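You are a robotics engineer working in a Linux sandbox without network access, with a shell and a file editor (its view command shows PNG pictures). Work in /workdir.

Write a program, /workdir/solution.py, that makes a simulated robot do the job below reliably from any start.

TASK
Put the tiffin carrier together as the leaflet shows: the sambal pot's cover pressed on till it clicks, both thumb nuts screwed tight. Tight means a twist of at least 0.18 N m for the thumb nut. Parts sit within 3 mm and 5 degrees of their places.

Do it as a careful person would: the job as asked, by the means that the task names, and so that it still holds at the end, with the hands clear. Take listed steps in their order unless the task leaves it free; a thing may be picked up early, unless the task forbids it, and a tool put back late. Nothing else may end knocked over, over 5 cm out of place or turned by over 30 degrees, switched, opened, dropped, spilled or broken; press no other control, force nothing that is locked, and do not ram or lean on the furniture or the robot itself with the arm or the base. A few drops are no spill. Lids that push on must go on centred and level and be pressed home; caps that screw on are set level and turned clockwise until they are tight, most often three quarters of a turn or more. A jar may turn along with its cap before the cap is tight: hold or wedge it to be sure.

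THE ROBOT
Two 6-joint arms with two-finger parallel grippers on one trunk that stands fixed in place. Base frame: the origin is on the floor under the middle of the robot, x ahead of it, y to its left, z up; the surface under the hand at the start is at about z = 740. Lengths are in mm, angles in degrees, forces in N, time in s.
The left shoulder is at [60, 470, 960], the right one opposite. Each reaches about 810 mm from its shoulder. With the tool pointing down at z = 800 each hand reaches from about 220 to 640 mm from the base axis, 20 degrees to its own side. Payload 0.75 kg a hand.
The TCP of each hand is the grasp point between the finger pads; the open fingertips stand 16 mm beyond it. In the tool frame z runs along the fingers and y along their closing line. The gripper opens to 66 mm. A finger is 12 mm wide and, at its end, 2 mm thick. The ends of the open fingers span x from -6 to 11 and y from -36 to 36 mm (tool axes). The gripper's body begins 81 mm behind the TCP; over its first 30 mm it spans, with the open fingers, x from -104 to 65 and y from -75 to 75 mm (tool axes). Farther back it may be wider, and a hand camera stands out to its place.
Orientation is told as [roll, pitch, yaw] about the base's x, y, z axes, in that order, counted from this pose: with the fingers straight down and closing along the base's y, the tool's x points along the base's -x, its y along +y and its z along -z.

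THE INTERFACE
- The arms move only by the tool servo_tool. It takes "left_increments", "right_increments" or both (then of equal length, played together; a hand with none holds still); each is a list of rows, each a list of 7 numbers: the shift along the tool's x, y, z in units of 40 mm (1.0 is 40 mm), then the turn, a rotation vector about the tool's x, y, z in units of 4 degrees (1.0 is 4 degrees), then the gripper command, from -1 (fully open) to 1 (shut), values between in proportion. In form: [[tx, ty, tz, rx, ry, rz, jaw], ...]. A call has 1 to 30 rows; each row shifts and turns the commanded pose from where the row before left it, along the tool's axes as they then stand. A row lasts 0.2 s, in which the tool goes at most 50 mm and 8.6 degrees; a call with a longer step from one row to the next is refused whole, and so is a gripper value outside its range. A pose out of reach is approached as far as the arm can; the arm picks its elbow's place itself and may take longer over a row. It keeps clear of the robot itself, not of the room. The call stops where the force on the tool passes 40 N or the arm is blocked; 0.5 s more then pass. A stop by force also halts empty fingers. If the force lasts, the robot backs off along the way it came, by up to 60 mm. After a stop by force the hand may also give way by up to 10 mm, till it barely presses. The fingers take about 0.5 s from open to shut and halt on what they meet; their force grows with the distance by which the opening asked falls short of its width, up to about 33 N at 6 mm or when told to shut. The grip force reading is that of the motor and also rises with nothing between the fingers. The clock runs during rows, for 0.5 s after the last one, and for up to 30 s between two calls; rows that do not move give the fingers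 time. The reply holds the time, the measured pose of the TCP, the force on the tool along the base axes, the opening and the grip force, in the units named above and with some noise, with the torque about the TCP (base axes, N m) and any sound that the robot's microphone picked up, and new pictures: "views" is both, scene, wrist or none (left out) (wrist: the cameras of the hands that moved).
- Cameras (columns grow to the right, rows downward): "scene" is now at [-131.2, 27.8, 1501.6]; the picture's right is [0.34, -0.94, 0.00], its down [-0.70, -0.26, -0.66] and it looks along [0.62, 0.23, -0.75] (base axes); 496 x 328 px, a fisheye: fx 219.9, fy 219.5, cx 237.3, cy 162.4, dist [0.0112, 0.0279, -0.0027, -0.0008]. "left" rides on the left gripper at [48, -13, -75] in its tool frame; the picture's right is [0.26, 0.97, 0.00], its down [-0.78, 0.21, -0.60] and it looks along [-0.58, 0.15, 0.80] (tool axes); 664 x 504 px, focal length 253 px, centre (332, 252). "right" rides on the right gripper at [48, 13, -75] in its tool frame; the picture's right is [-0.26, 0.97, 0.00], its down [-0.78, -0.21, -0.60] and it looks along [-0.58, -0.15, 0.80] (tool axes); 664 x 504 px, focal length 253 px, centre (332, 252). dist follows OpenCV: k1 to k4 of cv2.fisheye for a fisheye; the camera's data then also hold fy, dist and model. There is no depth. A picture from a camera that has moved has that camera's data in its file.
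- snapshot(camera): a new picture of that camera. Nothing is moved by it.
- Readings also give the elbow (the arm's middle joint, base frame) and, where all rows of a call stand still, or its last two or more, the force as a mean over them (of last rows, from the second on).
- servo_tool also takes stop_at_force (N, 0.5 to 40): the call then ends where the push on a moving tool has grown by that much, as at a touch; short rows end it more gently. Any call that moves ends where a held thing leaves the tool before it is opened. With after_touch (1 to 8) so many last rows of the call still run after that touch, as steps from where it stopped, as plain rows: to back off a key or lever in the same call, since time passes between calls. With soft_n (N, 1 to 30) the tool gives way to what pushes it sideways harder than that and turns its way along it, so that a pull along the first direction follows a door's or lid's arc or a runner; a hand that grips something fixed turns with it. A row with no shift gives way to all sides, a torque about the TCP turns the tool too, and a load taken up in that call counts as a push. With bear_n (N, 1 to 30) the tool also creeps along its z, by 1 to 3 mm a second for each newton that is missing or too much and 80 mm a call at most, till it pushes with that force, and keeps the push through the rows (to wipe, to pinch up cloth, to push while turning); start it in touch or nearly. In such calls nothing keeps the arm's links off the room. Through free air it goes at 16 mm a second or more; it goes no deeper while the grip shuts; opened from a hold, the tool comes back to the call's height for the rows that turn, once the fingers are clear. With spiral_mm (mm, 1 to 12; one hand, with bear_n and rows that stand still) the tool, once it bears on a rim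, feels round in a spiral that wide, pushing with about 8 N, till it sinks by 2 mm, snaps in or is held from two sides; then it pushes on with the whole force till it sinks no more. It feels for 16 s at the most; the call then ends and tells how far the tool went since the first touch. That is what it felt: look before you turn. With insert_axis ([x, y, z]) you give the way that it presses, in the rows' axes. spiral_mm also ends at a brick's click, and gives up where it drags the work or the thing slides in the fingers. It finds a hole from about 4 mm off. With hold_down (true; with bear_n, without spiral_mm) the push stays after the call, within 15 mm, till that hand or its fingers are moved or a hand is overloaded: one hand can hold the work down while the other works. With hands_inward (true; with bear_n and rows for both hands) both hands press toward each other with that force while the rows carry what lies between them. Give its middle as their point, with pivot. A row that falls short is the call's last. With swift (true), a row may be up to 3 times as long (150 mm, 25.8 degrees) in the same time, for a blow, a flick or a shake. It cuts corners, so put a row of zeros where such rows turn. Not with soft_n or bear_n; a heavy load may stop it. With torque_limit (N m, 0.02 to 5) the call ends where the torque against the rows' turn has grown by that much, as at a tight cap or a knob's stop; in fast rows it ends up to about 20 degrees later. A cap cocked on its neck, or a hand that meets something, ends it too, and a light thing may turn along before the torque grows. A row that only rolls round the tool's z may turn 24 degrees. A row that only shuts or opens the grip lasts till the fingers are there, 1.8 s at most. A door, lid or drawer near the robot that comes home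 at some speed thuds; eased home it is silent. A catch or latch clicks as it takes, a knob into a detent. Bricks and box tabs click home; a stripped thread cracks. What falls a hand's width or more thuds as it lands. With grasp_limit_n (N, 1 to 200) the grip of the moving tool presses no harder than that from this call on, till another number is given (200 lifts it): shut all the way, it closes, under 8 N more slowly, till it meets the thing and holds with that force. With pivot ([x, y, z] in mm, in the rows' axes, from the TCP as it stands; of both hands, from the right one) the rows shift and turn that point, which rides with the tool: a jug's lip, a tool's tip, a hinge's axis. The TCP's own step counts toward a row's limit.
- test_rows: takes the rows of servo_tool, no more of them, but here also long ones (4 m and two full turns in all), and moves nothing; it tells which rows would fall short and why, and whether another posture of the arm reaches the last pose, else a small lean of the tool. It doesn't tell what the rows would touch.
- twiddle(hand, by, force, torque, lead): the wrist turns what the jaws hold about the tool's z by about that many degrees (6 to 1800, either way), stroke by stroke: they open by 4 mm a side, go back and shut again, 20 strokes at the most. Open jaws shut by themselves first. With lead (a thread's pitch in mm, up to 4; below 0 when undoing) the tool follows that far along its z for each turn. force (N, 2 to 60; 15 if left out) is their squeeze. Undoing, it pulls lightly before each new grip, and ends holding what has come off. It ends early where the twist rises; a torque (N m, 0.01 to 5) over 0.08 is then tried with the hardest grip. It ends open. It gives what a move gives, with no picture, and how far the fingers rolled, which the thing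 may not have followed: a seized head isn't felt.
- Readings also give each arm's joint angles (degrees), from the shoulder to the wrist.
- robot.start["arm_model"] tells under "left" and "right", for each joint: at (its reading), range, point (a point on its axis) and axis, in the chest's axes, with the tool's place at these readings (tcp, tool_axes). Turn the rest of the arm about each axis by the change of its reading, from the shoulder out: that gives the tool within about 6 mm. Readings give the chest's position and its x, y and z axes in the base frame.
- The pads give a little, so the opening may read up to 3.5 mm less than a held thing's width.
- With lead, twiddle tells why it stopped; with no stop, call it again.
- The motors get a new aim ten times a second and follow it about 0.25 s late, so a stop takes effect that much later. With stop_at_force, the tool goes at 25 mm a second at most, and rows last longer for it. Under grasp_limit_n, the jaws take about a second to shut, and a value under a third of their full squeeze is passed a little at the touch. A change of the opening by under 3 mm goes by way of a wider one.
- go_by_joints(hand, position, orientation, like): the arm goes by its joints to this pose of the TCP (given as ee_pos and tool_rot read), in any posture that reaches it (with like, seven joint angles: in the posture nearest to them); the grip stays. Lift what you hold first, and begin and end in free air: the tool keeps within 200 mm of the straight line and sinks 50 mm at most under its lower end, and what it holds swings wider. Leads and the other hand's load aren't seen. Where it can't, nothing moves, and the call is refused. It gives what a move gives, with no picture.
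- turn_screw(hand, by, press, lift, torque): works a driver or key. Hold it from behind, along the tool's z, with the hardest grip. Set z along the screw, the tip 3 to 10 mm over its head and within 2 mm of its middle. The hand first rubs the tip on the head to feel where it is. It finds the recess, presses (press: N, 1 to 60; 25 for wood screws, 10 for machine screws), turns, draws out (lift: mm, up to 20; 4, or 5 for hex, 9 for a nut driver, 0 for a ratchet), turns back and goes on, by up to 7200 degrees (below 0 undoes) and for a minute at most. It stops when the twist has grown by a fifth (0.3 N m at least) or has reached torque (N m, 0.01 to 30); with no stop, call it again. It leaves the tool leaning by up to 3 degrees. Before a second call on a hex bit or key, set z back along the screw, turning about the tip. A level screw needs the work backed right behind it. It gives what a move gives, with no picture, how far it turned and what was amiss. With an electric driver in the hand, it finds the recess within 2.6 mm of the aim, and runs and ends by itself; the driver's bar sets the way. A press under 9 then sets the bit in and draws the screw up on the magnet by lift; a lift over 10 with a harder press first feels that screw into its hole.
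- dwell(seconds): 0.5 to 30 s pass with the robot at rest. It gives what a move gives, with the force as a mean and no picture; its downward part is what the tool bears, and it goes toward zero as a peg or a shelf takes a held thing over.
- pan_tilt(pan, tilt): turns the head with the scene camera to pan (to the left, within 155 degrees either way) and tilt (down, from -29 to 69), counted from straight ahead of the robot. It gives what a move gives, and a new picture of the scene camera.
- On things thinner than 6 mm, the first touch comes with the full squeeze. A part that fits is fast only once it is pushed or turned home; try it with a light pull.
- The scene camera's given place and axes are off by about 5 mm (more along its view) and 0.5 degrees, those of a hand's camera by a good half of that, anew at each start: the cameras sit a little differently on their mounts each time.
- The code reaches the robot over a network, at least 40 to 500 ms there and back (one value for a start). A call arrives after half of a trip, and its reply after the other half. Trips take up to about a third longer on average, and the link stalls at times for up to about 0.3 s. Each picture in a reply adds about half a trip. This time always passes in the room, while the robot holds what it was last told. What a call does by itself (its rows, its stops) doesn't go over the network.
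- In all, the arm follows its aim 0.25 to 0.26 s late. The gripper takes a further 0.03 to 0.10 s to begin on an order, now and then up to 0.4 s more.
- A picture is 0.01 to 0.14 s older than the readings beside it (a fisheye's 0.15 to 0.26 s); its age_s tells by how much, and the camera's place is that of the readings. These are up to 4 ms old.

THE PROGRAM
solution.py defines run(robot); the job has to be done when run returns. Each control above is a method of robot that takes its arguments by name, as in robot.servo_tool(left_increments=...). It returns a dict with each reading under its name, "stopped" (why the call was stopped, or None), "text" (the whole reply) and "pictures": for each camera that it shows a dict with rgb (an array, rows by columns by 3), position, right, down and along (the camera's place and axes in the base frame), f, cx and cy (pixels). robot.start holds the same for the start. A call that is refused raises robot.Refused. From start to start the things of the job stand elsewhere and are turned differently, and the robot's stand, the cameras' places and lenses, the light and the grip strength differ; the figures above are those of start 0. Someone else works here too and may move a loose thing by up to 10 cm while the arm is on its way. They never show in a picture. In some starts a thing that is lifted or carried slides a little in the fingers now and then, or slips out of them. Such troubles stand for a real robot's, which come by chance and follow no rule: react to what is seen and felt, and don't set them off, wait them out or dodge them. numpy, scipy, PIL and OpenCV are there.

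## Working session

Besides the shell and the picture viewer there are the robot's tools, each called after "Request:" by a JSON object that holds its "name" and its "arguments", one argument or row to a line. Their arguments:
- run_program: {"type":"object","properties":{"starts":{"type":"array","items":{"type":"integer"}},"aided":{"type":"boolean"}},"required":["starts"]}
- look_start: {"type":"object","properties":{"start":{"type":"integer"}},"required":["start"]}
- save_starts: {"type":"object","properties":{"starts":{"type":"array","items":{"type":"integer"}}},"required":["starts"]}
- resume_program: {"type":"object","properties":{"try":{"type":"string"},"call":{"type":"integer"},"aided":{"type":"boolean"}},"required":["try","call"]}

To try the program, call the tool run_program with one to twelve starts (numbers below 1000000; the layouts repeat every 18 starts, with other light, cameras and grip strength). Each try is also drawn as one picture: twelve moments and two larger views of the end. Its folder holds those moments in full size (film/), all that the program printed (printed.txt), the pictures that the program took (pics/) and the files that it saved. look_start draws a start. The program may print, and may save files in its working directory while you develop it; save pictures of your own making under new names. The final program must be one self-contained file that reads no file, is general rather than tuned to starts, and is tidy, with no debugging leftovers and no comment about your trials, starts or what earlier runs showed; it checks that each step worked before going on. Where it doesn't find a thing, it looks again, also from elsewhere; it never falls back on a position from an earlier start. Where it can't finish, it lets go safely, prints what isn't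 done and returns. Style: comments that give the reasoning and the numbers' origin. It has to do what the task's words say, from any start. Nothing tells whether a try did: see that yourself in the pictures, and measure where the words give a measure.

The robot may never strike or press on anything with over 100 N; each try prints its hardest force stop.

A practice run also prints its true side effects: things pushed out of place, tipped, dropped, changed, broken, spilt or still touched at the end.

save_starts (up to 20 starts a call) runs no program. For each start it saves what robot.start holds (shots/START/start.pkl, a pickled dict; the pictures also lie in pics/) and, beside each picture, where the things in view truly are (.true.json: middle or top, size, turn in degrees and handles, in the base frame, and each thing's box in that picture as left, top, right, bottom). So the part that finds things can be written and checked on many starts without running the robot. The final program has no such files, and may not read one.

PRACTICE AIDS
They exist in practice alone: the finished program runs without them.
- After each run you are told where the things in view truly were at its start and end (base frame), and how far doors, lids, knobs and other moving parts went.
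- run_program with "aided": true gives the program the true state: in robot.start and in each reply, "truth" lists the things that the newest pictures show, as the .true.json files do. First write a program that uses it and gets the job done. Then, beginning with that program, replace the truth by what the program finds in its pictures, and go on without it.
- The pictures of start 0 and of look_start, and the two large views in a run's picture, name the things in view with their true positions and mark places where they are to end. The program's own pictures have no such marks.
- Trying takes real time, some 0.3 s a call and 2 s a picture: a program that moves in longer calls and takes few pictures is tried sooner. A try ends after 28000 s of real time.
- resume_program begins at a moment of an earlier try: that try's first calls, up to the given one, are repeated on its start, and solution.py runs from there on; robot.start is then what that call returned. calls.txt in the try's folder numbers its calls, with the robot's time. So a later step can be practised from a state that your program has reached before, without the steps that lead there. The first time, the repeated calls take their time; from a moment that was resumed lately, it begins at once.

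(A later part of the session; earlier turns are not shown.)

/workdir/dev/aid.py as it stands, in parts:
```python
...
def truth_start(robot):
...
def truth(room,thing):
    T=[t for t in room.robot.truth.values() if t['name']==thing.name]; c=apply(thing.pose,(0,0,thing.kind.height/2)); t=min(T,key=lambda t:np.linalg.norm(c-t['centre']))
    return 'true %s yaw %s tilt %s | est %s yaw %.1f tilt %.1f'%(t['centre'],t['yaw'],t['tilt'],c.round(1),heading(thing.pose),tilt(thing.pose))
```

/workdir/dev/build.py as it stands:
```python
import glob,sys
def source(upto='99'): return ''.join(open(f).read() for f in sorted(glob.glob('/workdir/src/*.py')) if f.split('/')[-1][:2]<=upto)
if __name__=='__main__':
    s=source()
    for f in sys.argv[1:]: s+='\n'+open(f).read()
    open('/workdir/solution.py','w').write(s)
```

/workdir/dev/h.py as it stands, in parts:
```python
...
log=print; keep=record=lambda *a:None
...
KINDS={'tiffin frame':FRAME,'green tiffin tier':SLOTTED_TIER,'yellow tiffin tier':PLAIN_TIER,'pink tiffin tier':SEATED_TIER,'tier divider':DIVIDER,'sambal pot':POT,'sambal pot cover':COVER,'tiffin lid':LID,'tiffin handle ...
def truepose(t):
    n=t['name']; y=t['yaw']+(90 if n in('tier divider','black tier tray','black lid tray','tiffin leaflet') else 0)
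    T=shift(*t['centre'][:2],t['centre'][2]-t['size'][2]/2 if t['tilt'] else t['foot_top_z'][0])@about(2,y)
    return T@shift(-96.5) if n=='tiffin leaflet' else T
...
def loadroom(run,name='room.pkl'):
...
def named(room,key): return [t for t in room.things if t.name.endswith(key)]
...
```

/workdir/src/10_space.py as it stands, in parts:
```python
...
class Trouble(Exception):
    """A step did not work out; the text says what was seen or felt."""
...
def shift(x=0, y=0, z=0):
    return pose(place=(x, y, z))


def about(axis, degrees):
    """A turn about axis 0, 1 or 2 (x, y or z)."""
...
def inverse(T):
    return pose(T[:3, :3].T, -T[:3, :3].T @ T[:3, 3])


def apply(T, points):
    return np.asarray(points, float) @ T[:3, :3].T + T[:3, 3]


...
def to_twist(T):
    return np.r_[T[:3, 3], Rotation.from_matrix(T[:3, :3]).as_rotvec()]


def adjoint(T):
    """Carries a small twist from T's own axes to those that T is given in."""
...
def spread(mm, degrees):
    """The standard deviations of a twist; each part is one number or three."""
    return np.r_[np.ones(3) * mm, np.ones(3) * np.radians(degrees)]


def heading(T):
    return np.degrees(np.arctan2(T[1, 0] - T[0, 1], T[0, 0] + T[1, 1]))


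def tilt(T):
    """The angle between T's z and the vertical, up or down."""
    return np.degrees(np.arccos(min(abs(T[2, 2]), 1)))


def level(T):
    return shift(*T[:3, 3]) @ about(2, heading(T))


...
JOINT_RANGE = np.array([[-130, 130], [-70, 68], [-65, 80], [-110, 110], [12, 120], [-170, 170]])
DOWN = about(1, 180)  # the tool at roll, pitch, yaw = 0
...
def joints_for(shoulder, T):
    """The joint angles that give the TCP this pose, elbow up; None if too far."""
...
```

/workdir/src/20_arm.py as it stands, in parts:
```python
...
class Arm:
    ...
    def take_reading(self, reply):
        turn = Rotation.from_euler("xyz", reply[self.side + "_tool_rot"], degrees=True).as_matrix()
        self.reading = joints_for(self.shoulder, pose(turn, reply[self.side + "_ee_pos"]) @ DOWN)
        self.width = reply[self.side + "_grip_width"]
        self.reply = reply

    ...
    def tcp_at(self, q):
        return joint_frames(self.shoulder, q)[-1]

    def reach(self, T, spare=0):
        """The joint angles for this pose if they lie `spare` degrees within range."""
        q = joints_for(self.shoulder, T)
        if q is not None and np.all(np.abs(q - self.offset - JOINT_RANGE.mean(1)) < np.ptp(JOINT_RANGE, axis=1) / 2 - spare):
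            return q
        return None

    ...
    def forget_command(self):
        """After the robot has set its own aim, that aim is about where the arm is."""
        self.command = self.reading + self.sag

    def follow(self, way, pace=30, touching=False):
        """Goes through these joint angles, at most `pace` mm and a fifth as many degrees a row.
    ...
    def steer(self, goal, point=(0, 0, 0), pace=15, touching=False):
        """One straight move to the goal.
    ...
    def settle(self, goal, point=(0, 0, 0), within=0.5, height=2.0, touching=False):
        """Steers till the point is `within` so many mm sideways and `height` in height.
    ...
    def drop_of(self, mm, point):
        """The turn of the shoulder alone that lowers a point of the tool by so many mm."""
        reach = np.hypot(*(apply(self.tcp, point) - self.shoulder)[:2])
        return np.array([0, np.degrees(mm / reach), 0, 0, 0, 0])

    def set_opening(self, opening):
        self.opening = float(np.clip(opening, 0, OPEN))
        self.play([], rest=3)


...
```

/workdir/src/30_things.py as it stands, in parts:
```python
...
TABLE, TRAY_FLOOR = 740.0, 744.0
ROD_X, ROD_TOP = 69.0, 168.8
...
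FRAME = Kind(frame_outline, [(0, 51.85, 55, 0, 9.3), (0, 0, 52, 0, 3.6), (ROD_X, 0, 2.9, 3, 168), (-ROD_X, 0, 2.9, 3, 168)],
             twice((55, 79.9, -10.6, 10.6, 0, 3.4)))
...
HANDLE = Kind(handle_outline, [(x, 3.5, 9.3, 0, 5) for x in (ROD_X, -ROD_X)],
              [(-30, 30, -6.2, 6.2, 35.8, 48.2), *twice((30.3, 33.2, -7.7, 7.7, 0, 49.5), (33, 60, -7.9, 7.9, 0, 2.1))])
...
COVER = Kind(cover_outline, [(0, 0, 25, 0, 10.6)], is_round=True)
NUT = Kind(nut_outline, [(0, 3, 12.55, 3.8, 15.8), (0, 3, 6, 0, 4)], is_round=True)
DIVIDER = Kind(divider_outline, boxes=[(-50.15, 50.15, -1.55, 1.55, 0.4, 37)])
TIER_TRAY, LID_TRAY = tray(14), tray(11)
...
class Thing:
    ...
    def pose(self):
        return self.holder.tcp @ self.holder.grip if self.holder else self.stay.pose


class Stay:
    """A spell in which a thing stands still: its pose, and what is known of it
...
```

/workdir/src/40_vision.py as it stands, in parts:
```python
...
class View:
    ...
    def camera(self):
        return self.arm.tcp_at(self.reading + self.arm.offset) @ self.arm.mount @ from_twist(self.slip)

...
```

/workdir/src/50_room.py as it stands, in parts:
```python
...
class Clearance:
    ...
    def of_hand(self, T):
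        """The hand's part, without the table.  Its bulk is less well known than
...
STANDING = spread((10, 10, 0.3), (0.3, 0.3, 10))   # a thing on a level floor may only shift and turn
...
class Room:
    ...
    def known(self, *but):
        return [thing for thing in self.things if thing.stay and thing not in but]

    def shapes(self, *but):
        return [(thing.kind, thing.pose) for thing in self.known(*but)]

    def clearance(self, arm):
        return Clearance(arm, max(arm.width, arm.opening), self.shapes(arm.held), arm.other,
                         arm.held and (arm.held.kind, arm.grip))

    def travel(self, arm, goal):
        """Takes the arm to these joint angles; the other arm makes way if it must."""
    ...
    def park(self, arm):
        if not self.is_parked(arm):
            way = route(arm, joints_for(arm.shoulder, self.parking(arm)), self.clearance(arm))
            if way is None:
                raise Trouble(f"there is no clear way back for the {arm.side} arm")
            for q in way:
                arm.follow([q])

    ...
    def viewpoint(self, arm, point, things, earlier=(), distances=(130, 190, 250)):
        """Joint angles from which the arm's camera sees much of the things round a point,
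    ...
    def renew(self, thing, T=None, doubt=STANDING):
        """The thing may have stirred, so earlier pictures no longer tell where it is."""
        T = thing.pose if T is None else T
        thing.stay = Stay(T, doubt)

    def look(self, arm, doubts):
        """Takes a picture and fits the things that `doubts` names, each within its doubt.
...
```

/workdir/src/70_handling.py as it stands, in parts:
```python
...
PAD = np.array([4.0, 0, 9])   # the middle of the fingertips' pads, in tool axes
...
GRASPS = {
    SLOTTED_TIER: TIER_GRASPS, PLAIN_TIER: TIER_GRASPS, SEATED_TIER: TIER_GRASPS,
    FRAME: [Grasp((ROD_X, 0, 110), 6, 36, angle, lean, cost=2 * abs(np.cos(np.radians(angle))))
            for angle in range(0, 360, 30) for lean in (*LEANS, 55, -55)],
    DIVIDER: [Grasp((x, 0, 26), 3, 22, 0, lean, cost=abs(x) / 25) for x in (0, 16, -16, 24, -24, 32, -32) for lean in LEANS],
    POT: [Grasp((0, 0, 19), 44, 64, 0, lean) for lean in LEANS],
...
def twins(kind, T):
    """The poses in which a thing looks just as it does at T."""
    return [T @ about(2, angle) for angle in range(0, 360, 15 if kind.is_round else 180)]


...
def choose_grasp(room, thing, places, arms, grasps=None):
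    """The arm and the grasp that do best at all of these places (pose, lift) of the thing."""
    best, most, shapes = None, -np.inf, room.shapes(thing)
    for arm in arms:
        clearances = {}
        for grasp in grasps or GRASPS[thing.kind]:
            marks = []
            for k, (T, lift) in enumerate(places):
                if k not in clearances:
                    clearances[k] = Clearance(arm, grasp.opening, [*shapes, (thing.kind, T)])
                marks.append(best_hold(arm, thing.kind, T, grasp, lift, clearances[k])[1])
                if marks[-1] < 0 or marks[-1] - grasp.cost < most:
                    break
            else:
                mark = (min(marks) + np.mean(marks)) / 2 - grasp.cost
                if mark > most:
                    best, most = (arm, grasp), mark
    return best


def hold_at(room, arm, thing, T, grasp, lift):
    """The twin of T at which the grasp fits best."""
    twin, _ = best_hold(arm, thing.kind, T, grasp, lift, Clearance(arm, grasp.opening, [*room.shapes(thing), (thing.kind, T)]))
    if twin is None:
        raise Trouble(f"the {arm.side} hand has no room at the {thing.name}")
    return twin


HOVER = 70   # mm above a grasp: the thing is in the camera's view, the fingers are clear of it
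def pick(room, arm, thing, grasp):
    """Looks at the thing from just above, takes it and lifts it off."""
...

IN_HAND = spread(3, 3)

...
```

```bash
cd /workdir; python3 - <<'E'
s=open('/workdir/src/70_handling.py').read()
a=s.index('IN_HAND = spread(3, 3)')
s=s[:a]+'''def in_hand(arm, mm, degrees):
    """The doubt of a held thing's pose: it slides along the pads and turns about them."""
    carry = adjoint(inverse(arm.grip) @ shift(*PAD))
    return carry * spread((mm, mm / 3, mm), degrees) ** 2 @ carry.T


def study(room, arm, bases, views=2, loose=1.0):
    """Measures the held thing and those it is to go on, in the same pictures: from the
    other hand, which goes to so many `views` or stays if none, and from the holding hand."""
    thing, watcher, eyes, seen = arm.held, arm.other, [], []
    doubts = {thing: in_hand(arm, 3 * loose, 3 * loose), **{base: loose * spread((2, 2, 0.5), (0.5, 0.5, 1.5)) for base in bases}}
    room.renew(thing, doubt=spread(5, 5))
    for base in bases:
        room.renew(base, doubt=base.stay.doubt)
    for _ in range(max(views, 1)):
        q = views and room.viewpoint(watcher, apply(thing.pose, (0, 0, thing.kind.height / 2)), list(doubts), eyes)
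        if views and q is not None:
            room.travel(watcher, q)
        found = room.look(watcher, doubts)
        eyes.append(room.pictures[-1].camera[:3, 3])
        doubts.update({other: spread(0.5, 0.4) for other in found})
        seen += found
    seen += room.look(arm, doubts)
    log('  studied', truth(room, thing), *[truth(room, b) for b in bases])
    for other in doubts:
        if other not in seen:
            raise Trouble(f"the {other.name} is not to be seen where it should be")


def enter(arm, goal, point, depth):
    """Takes the held thing from just above `goal`, where it first meets its partner, to so
    many mm below.  `point` (the thing's axes) is what has to be in the right place.

    The stroke is made by the shoulder alone, which moves the hand almost straight
    down and scatters least; the start is set off by the stroke's slant."""
    point, tool = apply(arm.grip, point), goal @ inverse(arm.grip)
    end = joints_for(arm.shoulder, tool)
    if end is None:
        raise Trouble(f"a place is out of the {arm.side} arm's reach")
    arm.settle(arm.tcp_at(end - arm.drop_of(6, point)), point, within=0.6, height=3)
    miss = arm.miss(tool, point)
    log('   settled', arm.miss(arm.tcp_at(end - arm.drop_of(6, point)), point) * [1, 1, 1, 57, 57, 57])
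    arm.follow([arm.q + arm.drop_of(depth - miss[2], point)], pace=2, touching=True)
    log('   entered', arm.miss(tool, point) * [1, 1, 1, 57, 57, 57])


def lower(arm, goal, push=3):
    """Lets the held thing down toward its goal and a little beyond.  The arm yields about
    a mm for each newton, so it is sent no more than 15 mm ahead of where it has got to.
    Returns how high above its goal the thing has come to rest."""
    point, tool = arm.grip[:3, 3], goal @ inverse(arm.grip)
    height, stalls = -arm.miss(tool, point)[2], 0
    while height > 0.7 and stalls < 2:
        arm.steer(shift(z=max(height - 15, -push)) @ tool, point, pace=6, touching=True)
        before, height = height, -arm.miss(tool, point)[2]
        stalls = stalls + 1 if before - height < 1.5 else 0
        log('   lower', arm.miss(tool, point) * [1, 1, 1, 57, 57, 57], arm.reply[arm.side + '_wrist_force'], arm.width)
    return height


def release(room, arm, opening, lift):
    """Lets go without a jerk and draws the hand straight up."""
    thing = arm.held
    arm.follow([arm.q], touching=True)
    T = thing.pose
    arm.set_opening(opening)
    arm.held = thing.holder = None
    room.renew(thing, T, spread(2, 2))
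    arm.steer(shift(z=lift) @ arm.tcp, touching=True)


def carry(room, arm, T):
    """Brings the held thing to this pose."""
    q = arm.reach(T @ inverse(arm.grip))
    if q is None:
        raise Trouble(f"the {arm.side} arm cannot bring the {arm.held.name} to its place")
    room.travel(arm, q)


def set_down(room, arm, grasp, place):
    """Stands the held thing on the table or a tray."""
    thing = arm.held
    place = hold_at(room, arm, thing, place, grasp, HOVER)
    carry(room, arm, shift(z=30) @ place)
    study(room, arm, [], views=1)
    height = lower(arm, place)
    release(room, arm, grasp.opening, HOVER)
    if height > 4:
        raise Trouble(f"the {thing.name} came to rest {height:.0f} mm above its place")
    room.renew(thing, place)
    if not room.look(arm.other, {thing: spread((3, 3, 0.3), (0.3, 0.3, 3))}):
        raise Trouble(f"the {thing.name} is not where it was set down")
    log('set down', truth(room, thing))


def free_places(room, thing, taken):
    """Level places for a thing, 25 mm clear of the others and 90 mm of the points `taken`."""
    others = cKDTree(np.vstack([apply(T, kind.points) for kind, T in room.shapes(thing)])[:, :2])
    taken = cKDTree(taken[:, :2])
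    for x, y in itertools.product(range(290, 560, 20), range(-480, 481, 20)):
        for angle in (0,) if thing.kind.is_round else (0, 90):
            T = shift(x, y, room.floor_at((x, y))) @ about(2, angle)
            points = apply(T, thing.kind.points[::3])[:, :2]
            gap = others.query(points, distance_upper_bound=60)[0].min()
            if gap > 25 and taken.query(points, distance_upper_bound=90)[0].min() > 90 and room.bears(points):
                yield T, min(gap, 60)


def set_aside(room, thing, taken, suits):
    """Moves a thing to a free place near by that `suits` what comes next."""
    def cost(place):
        T, gap = place
        far = min(np.linalg.norm(T[:2, 3] - arm.shoulder[:2]) for arm in room.arms)
        return np.linalg.norm(T[:3, 3] - thing.pose[:3, 3]) / 4 + max(far - 480, 0) - gap
    for T, _ in sorted(free_places(room, thing, taken), key=cost):
        way = suits(T) and choose_grasp(room, thing, [(thing.pose, HOVER), (T, HOVER)], room.arms)
        if way:
            log('aside', thing.name, T[:3, 3], way[0].side)
            pick(room, way[0], thing, way[1])
            set_down(room, *way, T)
            return
    raise Trouble(f"there is no place to move the {thing.name} to")


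def fetch(room, thing, goal, lift, arms, grasps=None):
    """Picks a thing up with a grasp that also serves at its goal.  Where there is none,
    it is first put down elsewhere.  Returns the arm, the grasp and the goal's twin for it."""
    def way_from(T):
        return choose_grasp(room, thing, [(T, HOVER), (goal, lift)], arms, grasps)
    if not way_from(thing.pose):
        set_aside(room, thing, apply(room.site, FRAME.points), way_from)
    way = way_from(thing.pose)
    if not way:
        raise Trouble(f"no hand can take the {thing.name} to its place")
    arm, grasp = way
    log('fetch', thing.name, arm.side, grasp.point, grasp.cost)
    pick(room, arm, thing, grasp)
    return arm, grasp, hold_at(room, arm, thing, goal, grasp, lift)
'''
s=s.replace('''        for grasp in grasps or GRASPS[thing.kind]:
            marks = []
''','''        for grasp in grasps or GRASPS[thing.kind]:
            marks = []
''')
open('/workdir/src/70_handling.py','w').write(s)
s=open('/workdir/src/50_room.py').read()
s=s.replace('''    def clearance(self, arm):''','''    def floor_at(self, place):
        for tray in self.known():
            if tray.kind in (TIER_TRAY, LID_TRAY) and np.all(np.abs(apply(inverse(tray.pose), (*place[:2], 0))[:2]) < (150, 160)):
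                return TRAY_FLOOR
        return TABLE

    def bears(self, points):
        """Whether there is table under all these points."""
        return points[:, 0].min() > 255

    def clearance(self, arm):''')
open('/workdir/src/50_room.py','w').write(s)
E
cat > src/80_job.py <<'E'


# ----------------------------------------------------------------------------
# The leaflet's steps
# ----------------------------------------------------------------------------

NUT_SEAT = 154.6


def upright_spare(arm, T):
    """Degrees of the elbow's range that are left with the hand upright over a nut at T."""
    q = arm.reach(shift(z=30) @ level(T) @ GRASPS[NUT][0].tool @ about(2, heading(T)))
    return -99 if q is None else q[2] - JOINT_RANGE[2, 0]


def choose_site(room, frame):
    """Where to build.  The nuts are turned with the hand upright, and so an arm reaches only
    about 570 mm; that holds for both arms only at the front, between the trays.  With the
    rods one behind the other, each hand's camera has both in view while the other hand works."""
    fixed = cKDTree(np.vstack([apply(thing.pose, thing.kind.points) for thing in room.known() if thing.kind not in GRASPS]))
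    loose = [(thing, cKDTree(apply(thing.pose, thing.kind.points)[:, :2])) for thing in room.known(frame) if thing.kind in GRASPS]
    best, least = None, np.inf
    for x, y, angle in itertools.product(range(320, 390, 10), range(-90, 100, 10), (0, 15, -15, 30, -30)):
        T = shift(x, y, TABLE) @ about(2, angle)
        points = apply(T, FRAME.points[::3])
        spare = max(upright_spare(arm, T @ shift(ROD_X, 0, ROD_TOP)) for arm in room.arms)
        gap = fixed.query(points)[0].min()
        if spare > 6 and gap > 12 and room.floor_at((x, y)) == TABLE and room.bears(points):
            in_way = [thing for thing, tree in loose if tree.query(points[:, :2])[0].min() < 35]
            cost = 6 * len(in_way) + abs(y) / 15 + abs(angle) / 10 - min(spare, 20) / 3 - min(gap, 40) / 8
            if cost < least:
                best, least = (T, in_way), cost
    if best is None:
        raise Trouble("there is no room to build the carrier within reach")
    return best


def place_frame(room, frame):
    room.site, in_way = choose_site(room, frame)
    log('site', room.site[:3, 3], heading(room.site), [t.name for t in in_way])
    taken = np.vstack([apply(room.site, FRAME.points), apply(frame.pose, FRAME.points)])
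    for thing in in_way:
        set_aside(room, thing, taken, lambda T: True)
    arm, grasp, goal = fetch(room, frame, room.site, HOVER, room.arms)
    set_down(room, arm, grasp, goal)
    frame.fitted = True


def check_seat(room, arm, thing, base, seat):
    room.renew(base, doubt=base.stay.doubt)
    room.renew(thing, base.pose @ seat, spread(2, 2))
    found = room.look(arm.other, {thing: spread(1.5, 1.5), base: spread((1.5, 1.5, 0.5), (0.5, 0.5, 1))})
    found += room.look(arm, {thing: spread(1, 1), base: spread(0.7, 0.5)})
    log('SEAT', thing.name, to_twist(inverse(base.pose @ seat) @ thing.pose) * [1, 1, 1, 57, 57, 57], [t.name for t in found], truth(room, thing))
    thing.fitted = True


def thread(room, thing, frame, seat, eye_height):
    """Puts a part's two eyes over the rods and lets it down to its seat."""
    lift = ROD_TOP - eye_height - seat
    arm, grasp, goal = fetch(room, thing, frame.pose @ shift(z=seat), lift + 25, room.arms)
    twin = about(2, heading(inverse(frame.pose) @ goal))
    carry(room, arm, shift(z=lift + 22) @ goal)
    study(room, arm, [frame])
    for _ in range(5):
        enter(arm, level(frame.pose) @ shift(z=seat + lift) @ twin, (0, 0, eye_height), 7)
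        study(room, arm, [frame], views=0, loose=0.5)
        rods = np.array([(ROD_X, 0, 0), (-ROD_X, 0, 0)])
        eyes = apply(inverse(frame.pose @ twin) @ thing.pose, rods + (0, 0, eye_height)) - rods - (0, 0, ROD_TOP)
        log('   eyes', eyes.ravel())
        if eyes[:, 2].max() < -2.5 and np.hypot(*eyes[:, :2].T).max() < 3:
            break
        arm.steer(shift(z=12) @ arm.tcp, touching=True)
        study(room, arm, [frame], views=0, loose=0.5)
    else:
        raise Trouble(f"the {thing.name} does not go on the rods")
    lower(arm, level(frame.pose) @ shift(z=seat) @ twin)
    release(room, arm, grasp.opening, lift + 30)
    check_seat(room, arm, thing, frame, shift(z=seat) @ twin)


def insert(room, thing, base, seat, meets, shown):
    """Sets a part into another.  It meets it `meets` mm above its seat, and is studied `shown` mm above."""
    arm, grasp, goal = fetch(room, thing, base.pose @ seat, shown + 20, room.arms)
    seat = inverse(base.pose) @ goal
    carry(room, arm, shift(z=shown + 15) @ goal)
    arm.steer(shift(z=shown) @ goal @ inverse(arm.grip))
    study(room, arm, [base])
    enter(arm, shift(z=meets) @ base.pose @ seat, (0, 0, 0), min(meets + 2, 7))
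    lower(arm, base.pose @ seat)
    study(room, arm, [base], views=0, loose=0.5)
    log('   in hand at', to_twist(inverse(base.pose @ seat) @ thing.pose) * [1, 1, 1, 57, 57, 57], arm.heard[-300:] if 'click' in arm.heard else '')
    release(room, arm, grasp.opening if thing.kind != DIVIDER else 14, shown + 40)
    check_seat(room, arm, thing, base, seat)
    return arm


def press_cover(room, arm, cover):
    arm.set_opening(20)
    tool = max((twin @ shift(z=10.6) @ about(1, lean) @ DOWN @ shift(-4, 0, -16) for twin in twins(COVER, level(cover.pose)) for lean in (0, 10, -10)),
               key=lambda T: -99 if arm.reach(shift(z=40) @ T, 4) is None else room.clearance(arm).of_hand(shift(z=10) @ T) - tilt(T) / 3 - abs(arm.reach(shift(z=40) @ T) - arm.q).sum() / 50)
    room.travel(arm, arm.reach(shift(z=40) @ tool))
    arm.settle(shift(z=5) @ tool, (4, 0, 16), within=1)
    arm.heard = ""
    for push in (5, 10, 15, 20, 25, 30):
        arm.steer(shift(z=-push) @ tool, (4, 0, 16), pace=3, touching=True)
        log('press', push, arm.miss(tool, (4, 0, 16)), arm.reply[arm.side + '_wrist_force'], 'click' in arm.heard)
        if 'click' in arm.heard:
            log(arm.reply['text'])
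            break
    arm.steer(shift(z=70) @ tool, touching=True)


def screw(room, nut, frame, lid, x):
    goal = level(frame.pose) @ shift(x, 0, ROD_TOP)
    arms = [arm for arm in room.arms if upright_spare(arm, goal) > 2]
    arm, grasp, goal = fetch(room, nut, goal, 25, arms, GRASPS[NUT][:1])
    seat = inverse(level(frame.pose)) @ goal
    carry(room, arm, shift(z=22) @ goal)
    handle = next(t for t in room.things if t.kind is HANDLE)
    study(room, arm, [frame, handle])
    enter(arm, level(frame.pose) @ seat, (0, 0, 0), 6)
    study(room, arm, [frame, handle], views=0, loose=0.5)
    log('   nut at', to_twist(inverse(frame.pose @ seat) @ nut.pose) * [1, 1, 1, 57, 57, 57], np.round(arm.q))
    for k in range(5):
        r = room.robot.twiddle(hand=arm.side, by=720, force=15, torque=0.25, lead=1.0)
        arm.take_reading(r)
        log(r['text'])
        arm.forget_command()
        arm.opening = arm.width
        log(arm.miss(frame.pose @ seat @ inverse(arm.grip)), np.round(arm.q))
        room.look(arm.other, {})
        log(truth(room, nut), truth(room, frame))
        if r['stopped']:
            break
    release(room, arm, 40, 50)
    check_seat(room, arm, nut, frame, shift(x, 0, NUT_SEAT))
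E
cat > dev/probe5.py <<'E'
import traceback
def run(robot):
  try:
    room=truth_start(robot)
    for t in room.things: t.stay.doubt=STANDING if t.kind!=HANDLE else spread(3,3)
    N=lambda k:named(room,k)[0]
    frame=N('frame'); place_frame(room,frame)
    thread(room,N('green tiffin tier'),frame,3.5,43.5)
    insert(room,N('divider'),N('green tiffin tier'),shift(z=6.6)@about(2,90),30,55)
    thread(room,N('yellow tiffin tier'),frame,48.7,43.5)
    thread(room,N('pink tiffin tier'),frame,93.9,43.5)
    insert(room,N('pot'),N('pink tiffin tier'),shift(z=7),5,45)
    arm=insert(room,N('cover'),N('pot'),shift(z=22),8,30)
    press_cover(room,arm,N('cover'))
    check_seat(room,arm,N('cover'),N('pink tiffin tier'),shift(z=29))
    thread(room,N('lid'),frame,139.1,7)
    thread(room,N('handle'),frame,149.6,0)
    for nut,x in zip(named(room,'nut'),(69,-69)): screw(room,nut,frame,N('lid'),x)
    for a in room.arms: room.park(a)
  except Exception: log(traceback.format_exc())
E
python3 dev/build.py dev/aid.py dev/probe5.py; python3 -c "
exec(open('/workdir/dev/h.py').read())
L=pickle.load(open('/tmp/layouts.pkl','rb')); room=loadroom('008_start4')
for a in room.arms: a.offset*=0
for k,T in L.items():
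    room.things=[]
    for t in T:
        th=Thing(t['name'],KINDS[t['name']]); th.stay=Stay(truepose(t),STANDING); room.things.append(th)
    if not named(room,'frame'): continue
    t0=time.time()
    try: S,w=choose_site(room,named(room,'frame')[0]); print(k,S[:2,3],round(heading(S)),[t.name for t in w],round(time.time()-t0,1))
    except Trouble as e: print(k,e)
"
```

```text
0 [330.   0.] 30 [] 2.3
1 [340. -70.] 0 ['sambal pot cover'] 0.9
2 [330.   0.] 30 ['pink tiffin tier'] 2.2
3 [330.   0.] 30 ['sambal pot cover', 'thumb nut'] 1.8
4 [330.   0.] 30 [] 0.9
5 [340.  90.] 0 ['thumb nut'] 0.7
6 [330.   0.] 30 ['pink tiffin tier'] 1.6
7 [330.   0.] 30 ['sambal pot cover'] 2.9
8 [330.   0.] 30 [] 1.8
9 [360.  60.] 15 [] 2.0
10 [350.  70.] 0 ['sambal pot'] 1.8
11 [330.   0.] 30 ['sambal pot cover'] 1.4
12 [330.   0.] 30 [] 0.5
13 [340.  60.] 0 [] 0.6
14 [340. -70.] 0 [] 1.8
15 [330.   0.] 30 [] 0.7
16 [330.   0.] 30 [] 0.5
17 [340.  90.] 0 ['sambal pot'] 0.5
```

```bash
cd /workdir; ls; wc -l src/*.py dev/*.py; cat src/10_space.py src/20_arm.py
```

```text
dev
pics
runs
shots
solution.py
src
start0
tl.py
   125 src/10_space.py
   153 src/20_arm.py
   279 src/30_things.py
   271 src/40_vision.py
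   222 src/50_room.py
   262 src/70_handling.py
   137 src/80_job.py
    68 dev/aid.py
    34 dev/base.py
     6 dev/build.py
    34 dev/cal.py
    42 dev/fit.py
   115 dev/geo.py
    55 dev/h.py
    53 dev/kin.py
    34 dev/mods.py
    21 dev/mont.py
    26 dev/probe1.py
    13 dev/probe2.py
    27 dev/probe3.py
    43 dev/probe4.py
    20 dev/probe5.py
     4 dev/show.py
  2044 total
import itertools

import cv2
import numpy as np
from scipy.spatial import cKDTree
from scipy.spatial.transform import Rotation

# ----------------------------------------------------------------------------
# Poses: 4 x 4 matrices, mm.  A twist is a shift (mm) and a rotation vector (rad).
# ----------------------------------------------------------------------------


class Trouble(Exception):
    """A step did not work out; the text says what was seen or felt."""


def pose(turn=np.eye(3), place=(0, 0, 0)):
    T = np.eye(4)
    T[:3, :3], T[:3, 3] = turn, place
    return T


def shift(x=0, y=0, z=0):
    return pose(place=(x, y, z))


def about(axis, degrees):
    """A turn about axis 0, 1 or 2 (x, y or z)."""
    c, s = np.cos(np.radians(degrees)), np.sin(np.radians(degrees))
    i, j = (axis + 1) % 3, (axis + 2) % 3
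    T = np.eye(4)
    T[i, i], T[i, j], T[j, i], T[j, j] = c, -s, s, c
    return T


def inverse(T):
    return pose(T[:3, :3].T, -T[:3, :3].T @ T[:3, 3])


def apply(T, points):
    return np.asarray(points, float) @ T[:3, :3].T + T[:3, 3]


def from_twist(twist):
    return pose(cv2.Rodrigues(np.array(twist[3:], float))[0], twist[:3])


def to_twist(T):
    return np.r_[T[:3, 3], Rotation.from_matrix(T[:3, :3]).as_rotvec()]


def adjoint(T):
    """Carries a small twist from T's own axes to those that T is given in."""
    R, (x, y, z) = T[:3, :3], T[:3, 3]
    A = np.zeros((6, 6))
    A[:3, :3] = A[3:, 3:] = R
    A[:3, 3:] = np.array([[0, -z, y], [z, 0, -x], [-y, x, 0]]) @ R
    return A


def spread(mm, degrees):
    """The standard deviations of a twist; each part is one number or three."""
    return np.r_[np.ones(3) * mm, np.ones(3) * np.radians(degrees)]


def heading(T):
    return np.degrees(np.arctan2(T[1, 0] - T[0, 1], T[0, 0] + T[1, 1]))


def tilt(T):
    """The angle between T's z and the vertical, up or down."""
    return np.degrees(np.arccos(min(abs(T[2, 2]), 1)))


def level(T):
    return shift(*T[:3, 3]) @ about(2, heading(T))


def unit(v):
    return v / (np.linalg.norm(v, axis=-1, keepdims=True) + 1e-12)


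# ----------------------------------------------------------------------------
# The arms' kinematics.  Link lengths and ranges are those of robot.start's
# arm model; joints turn about z, y, y, x, y, x of the link before them.
# ----------------------------------------------------------------------------

AXES = (2, 1, 1, 0, 1, 0)
UPPER_ARM, FOREARM, HAND = np.array([59.55, 0, 300]), 300.0, 199.74
LINKS = [shift(), shift(*UPPER_ARM), shift(FOREARM), shift(), shift(), shift(HAND) @ about(1, 90)]
# The wrist stays bent one way, off its singular straight posture, and the
# elbow stays 14 degrees short of straight, so that corrections have room.
JOINT_RANGE = np.array([[-130, 130], [-70, 68], [-65, 80], [-110, 110], [12, 120], [-170, 170]])
DOWN = about(1, 180)  # the tool at roll, pitch, yaw = 0


def joint_frames(shoulder, q):
    """The frame of each joint, and last that of the TCP."""
    frames, T = [], shift(*shoulder)
    for axis, angle, link in zip(AXES, q, LINKS):
        frames.append(T @ about(axis, angle))
        T = frames[-1] @ link
    return frames + [T]


def joints_for(shoulder, T):
    """The joint angles that give the TCP this pose, elbow up; None if too far."""
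    x, y, z = T[:3, 3] - HAND * T[:3, 2] - shoulder
    upper, far = np.linalg.norm(UPPER_ARM), np.linalg.norm([x, y, z])
    if not 50 < far < upper + FOREARM:
        return None
    crook = np.arctan2(UPPER_ARM[0], UPPER_ARM[2])
    rise = np.arcsin(z / far) + np.arccos((upper ** 2 + far ** 2 - FOREARM ** 2) / (2 * upper * far))
    elbow = np.arccos((upper ** 2 + FOREARM ** 2 - far ** 2) / (2 * upper * FOREARM))
    q = np.degrees([np.arctan2(y, x), np.pi / 2 - rise - crook, np.pi / 2 + crook - elbow])
    M = (about(2, q[0]) @ about(1, q[1] + q[2])).T[:3, :3] @ T[:3, :3] @ about(1, -90)[:3, :3]
    wrist = np.arctan2(M[1, 0], -M[2, 0]), np.arccos(np.clip(M[0, 0], -1, 1)), np.arctan2(M[0, 1], M[0, 2])
    return np.r_[q, np.degrees(wrist)]


def jacobian(shoulder, q):
    """The twist, in base axes about the base's origin, for a degree of each joint."""
    frames = np.array(joint_frames(shoulder, q)[:6])
    axes = frames[range(6), :3, AXES]
    return np.radians(np.c_[np.cross(frames[:, :3, 3], axes), axes].T)


# ----------------------------------------------------------------------------
# Moving an arm
# ----------------------------------------------------------------------------

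OPEN = 66.0
# A moving joint trails its command by this many degrees (its friction over its
# stiffness), and gravity pulls the shoulder and elbow down by the second set.
# Both were measured by driving each joint to and fro.
DEAD_BAND = np.array([0.23, 0.7, 0.38, 0.12, 0.1, 0.36])
SAG = np.array([0, -0.9, -0.55, 0, 0, 0])


class Arm:
    """One arm.  All poses and joint angles are true ones: readings plus `offset`."""

    def __init__(self, robot, side):
        self.robot, self.side = robot, side
        self.sign = 1 if side == "left" else -1
        self.shoulder = np.array([60.0, 470.0 * self.sign, 960.0])
        self.offset = np.zeros(6)      # true minus read joint angles, found by adjust()
        self.sag = SAG.copy()          # command minus reading in the middle of the dead band
        self.opening = OPEN            # as commanded
        self.held = self.grip = None   # the thing in the hand and its pose in tool axes
        self.other, self.heard = None, ""
        self.take_reading(robot.start)
        self.command = self.reading.copy()
        picture = robot.start["pictures"][side]
        self.focal, self.size = picture["f"], np.array(np.shape(picture["rgb"])[1::-1])
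        self.middle = np.array([picture["cx"], picture["cy"]]) - 0.5  # as a pixel's index
        self.told_mount = inverse(self.tcp_at(self.reading)) @ camera_pose(picture)
        self.mount = self.told_mount.copy()

    def take_reading(self, reply):
        turn = Rotation.from_euler("xyz", reply[self.side + "_tool_rot"], degrees=True).as_matrix()
        self.reading = joints_for(self.shoulder, pose(turn, reply[self.side + "_ee_pos"]) @ DOWN)
        self.width = reply[self.side + "_grip_width"]
        self.reply = reply

    @property
    def q(self):
        return self.reading + self.offset

    @property
    def tcp(self):
        return self.tcp_at(self.q)

    def tcp_at(self, q):
        return joint_frames(self.shoulder, q)[-1]

    def reach(self, T, spare=0):
        """The joint angles for this pose if they lie `spare` degrees within range."""
        q = joints_for(self.shoulder, T)
        if q is not None and np.all(np.abs(q - self.offset - JOINT_RANGE.mean(1)) < np.ptp(JOINT_RANGE, axis=1) / 2 - spare):
            return q
        return None

    def anchor(self):
        """Rows are steps from the robot's own aim.  Only this call tells where that aim is."""
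        self.command = self.reading + self.sag
        T = self.tcp_at(self.command)
        angles = Rotation.from_matrix((T @ DOWN)[:3, :3]).as_euler("xyz", degrees=True)
        self.take_reading(self.robot.go_by_joints(hand=self.side, position=T[:3, 3].tolist(), orientation=angles.tolist()))

    def play(self, commands, rest=0, **options):
        """Sends joint commands as rows, one each, and `rest` rows that stand still."""
        jaw = 1 - 2 * self.opening / OPEN
        poses = [self.tcp_at(c) for c in [self.command, *commands]]
        steps = [to_twist(inverse(a) @ b) / spread(40, 4) for a, b in zip(poses, poses[1:])]
        rows = [[*map(float, step), jaw] for step in steps + [np.zeros(6)] * rest]
        for first in range(0, len(rows), 30):
            self.take_reading(self.robot.servo_tool(**{self.side + "_increments": rows[first:first + 30]}, **options))
            self.other.take_reading(self.reply)
            self.heard += self.reply["text"]
            if self.reply["stopped"]:
                self.forget_command()
                raise Trouble(f"the {self.side} arm was stopped: {self.reply['stopped']}")
        if len(commands):
            self.command = commands[-1]

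    def forget_command(self):
        """After the robot has set its own aim, that aim is about where the arm is."""
        self.command = self.reading + self.sag

    def follow(self, way, pace=30, touching=False):
        """Goes through these joint angles, at most `pace` mm and a fifth as many degrees a row.

        A joint that is to turn is led by its dead band, so that it starts at once and
        ends on the spot; one that is to stay is put in the band's middle, where the
        noise of its aim does not stir it.  In free air the lag that is left shows the sag."""
        commands = []
        for a, b in zip([self.q, *way], way):
            sense = np.sign(b - a) * (np.abs(b - a) > 0.02)
            probes = [self.tcp_at(a + (b - a) * t) for t in np.linspace(0, 1, 7)]
            size = np.max([np.linalg.norm(to_twist(inverse(u) @ v).reshape(2, 3), axis=1)
                           for u, v in zip(probes, probes[1:])], axis=0) * 6
            count = int(max(size[0], 5 * np.degrees(size[1])) / pace) + 1
            commands += [a + (b - a) * (k + 1) / count - self.offset + self.sag + DEAD_BAND * sense for k in range(count)]
        self.play(commands, rest=1)
        if not touching:
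            lag = self.command - self.reading - self.sag - DEAD_BAND * sense
            self.sag = self.sag + 0.5 * np.abs(sense) * np.clip(lag, -1, 1)

    def miss(self, goal, point=(0, 0, 0)):
        """How far a point of the tool is from its place at the goal, and the turn left."""
        now = self.tcp
        return np.r_[apply(goal, point) - apply(now, point), to_twist(goal @ inverse(now))[3:]]

    def line(self, start, goal, step=15):
        """Joint angles along the straight way between two poses; None if out of reach."""
        twist = to_twist(inverse(start) @ goal)
        count = int(np.linalg.norm(twist[:3]) / step) + 1
        way = [joints_for(self.shoulder, start @ from_twist(twist * (k + 1) / count)) for k in range(count)]
        return None if any(q is None for q in way) else np.array(way)

    def steer(self, goal, point=(0, 0, 0), pace=15, touching=False):
        """One straight move to the goal.

        The three big joints stick and cannot be turned by a hair.  Where that would
        be needed they stay, and the wrist, which follows better, brings `point`
        (tool axes) to its place sideways and sets the heading."""
        way = self.line(self.tcp, goal)
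        if way is None:
            raise Trouble(f"a place is out of the {self.side} arm's reach")
        turn = way[-1] - self.q
        change = np.where((np.abs(turn) < [0.1, 0.2, 0.25, 0, 0, 0]), -turn, 0)
        J = (adjoint(shift(*-apply(goal, point))) @ jacobian(self.shoulder, way[-1]))[[0, 1, 5]] * [[1], [1], [100]]
        change[3:] = -np.linalg.solve(J[:, 3:].T @ J[:, 3:] + 0.02 * np.eye(3), J[:, 3:].T @ J @ change)
        self.follow(list(way + change * (np.arange(len(way))[:, None] + 1) / len(way)), pace, touching)

    def settle(self, goal, point=(0, 0, 0), within=0.5, height=2.0, touching=False):
        """Steers till the point is `within` so many mm sideways and `height` in height.
        A move scatters by about 0.8 mm sideways and 2.5 mm in height, so this takes a few."""
        for _ in range(10):
            miss = self.miss(goal, point)
            if max(np.hypot(*miss[:2]), 60 * abs(miss[5]), 25 * np.hypot(*miss[3:5])) < within and abs(miss[2]) < height:
                return
            self.steer(goal, point, touching=touching)

    def drop_of(self, mm, point):
        """The turn of the shoulder alone that lowers a point of the tool by so many mm."""
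        reach = np.hypot(*(apply(self.tcp, point) - self.shoulder)[:2])
        return np.array([0, np.degrees(mm / reach), 0, 0, 0, 0])

    def set_opening(self, opening):
        self.opening = float(np.clip(opening, 0, OPEN))
        self.play([], rest=3)


def camera_pose(picture):
    u, _, v = np.linalg.svd(np.transpose([picture["right"], picture["down"], picture["along"]]))
    return pose(u @ v, picture["position"])
```

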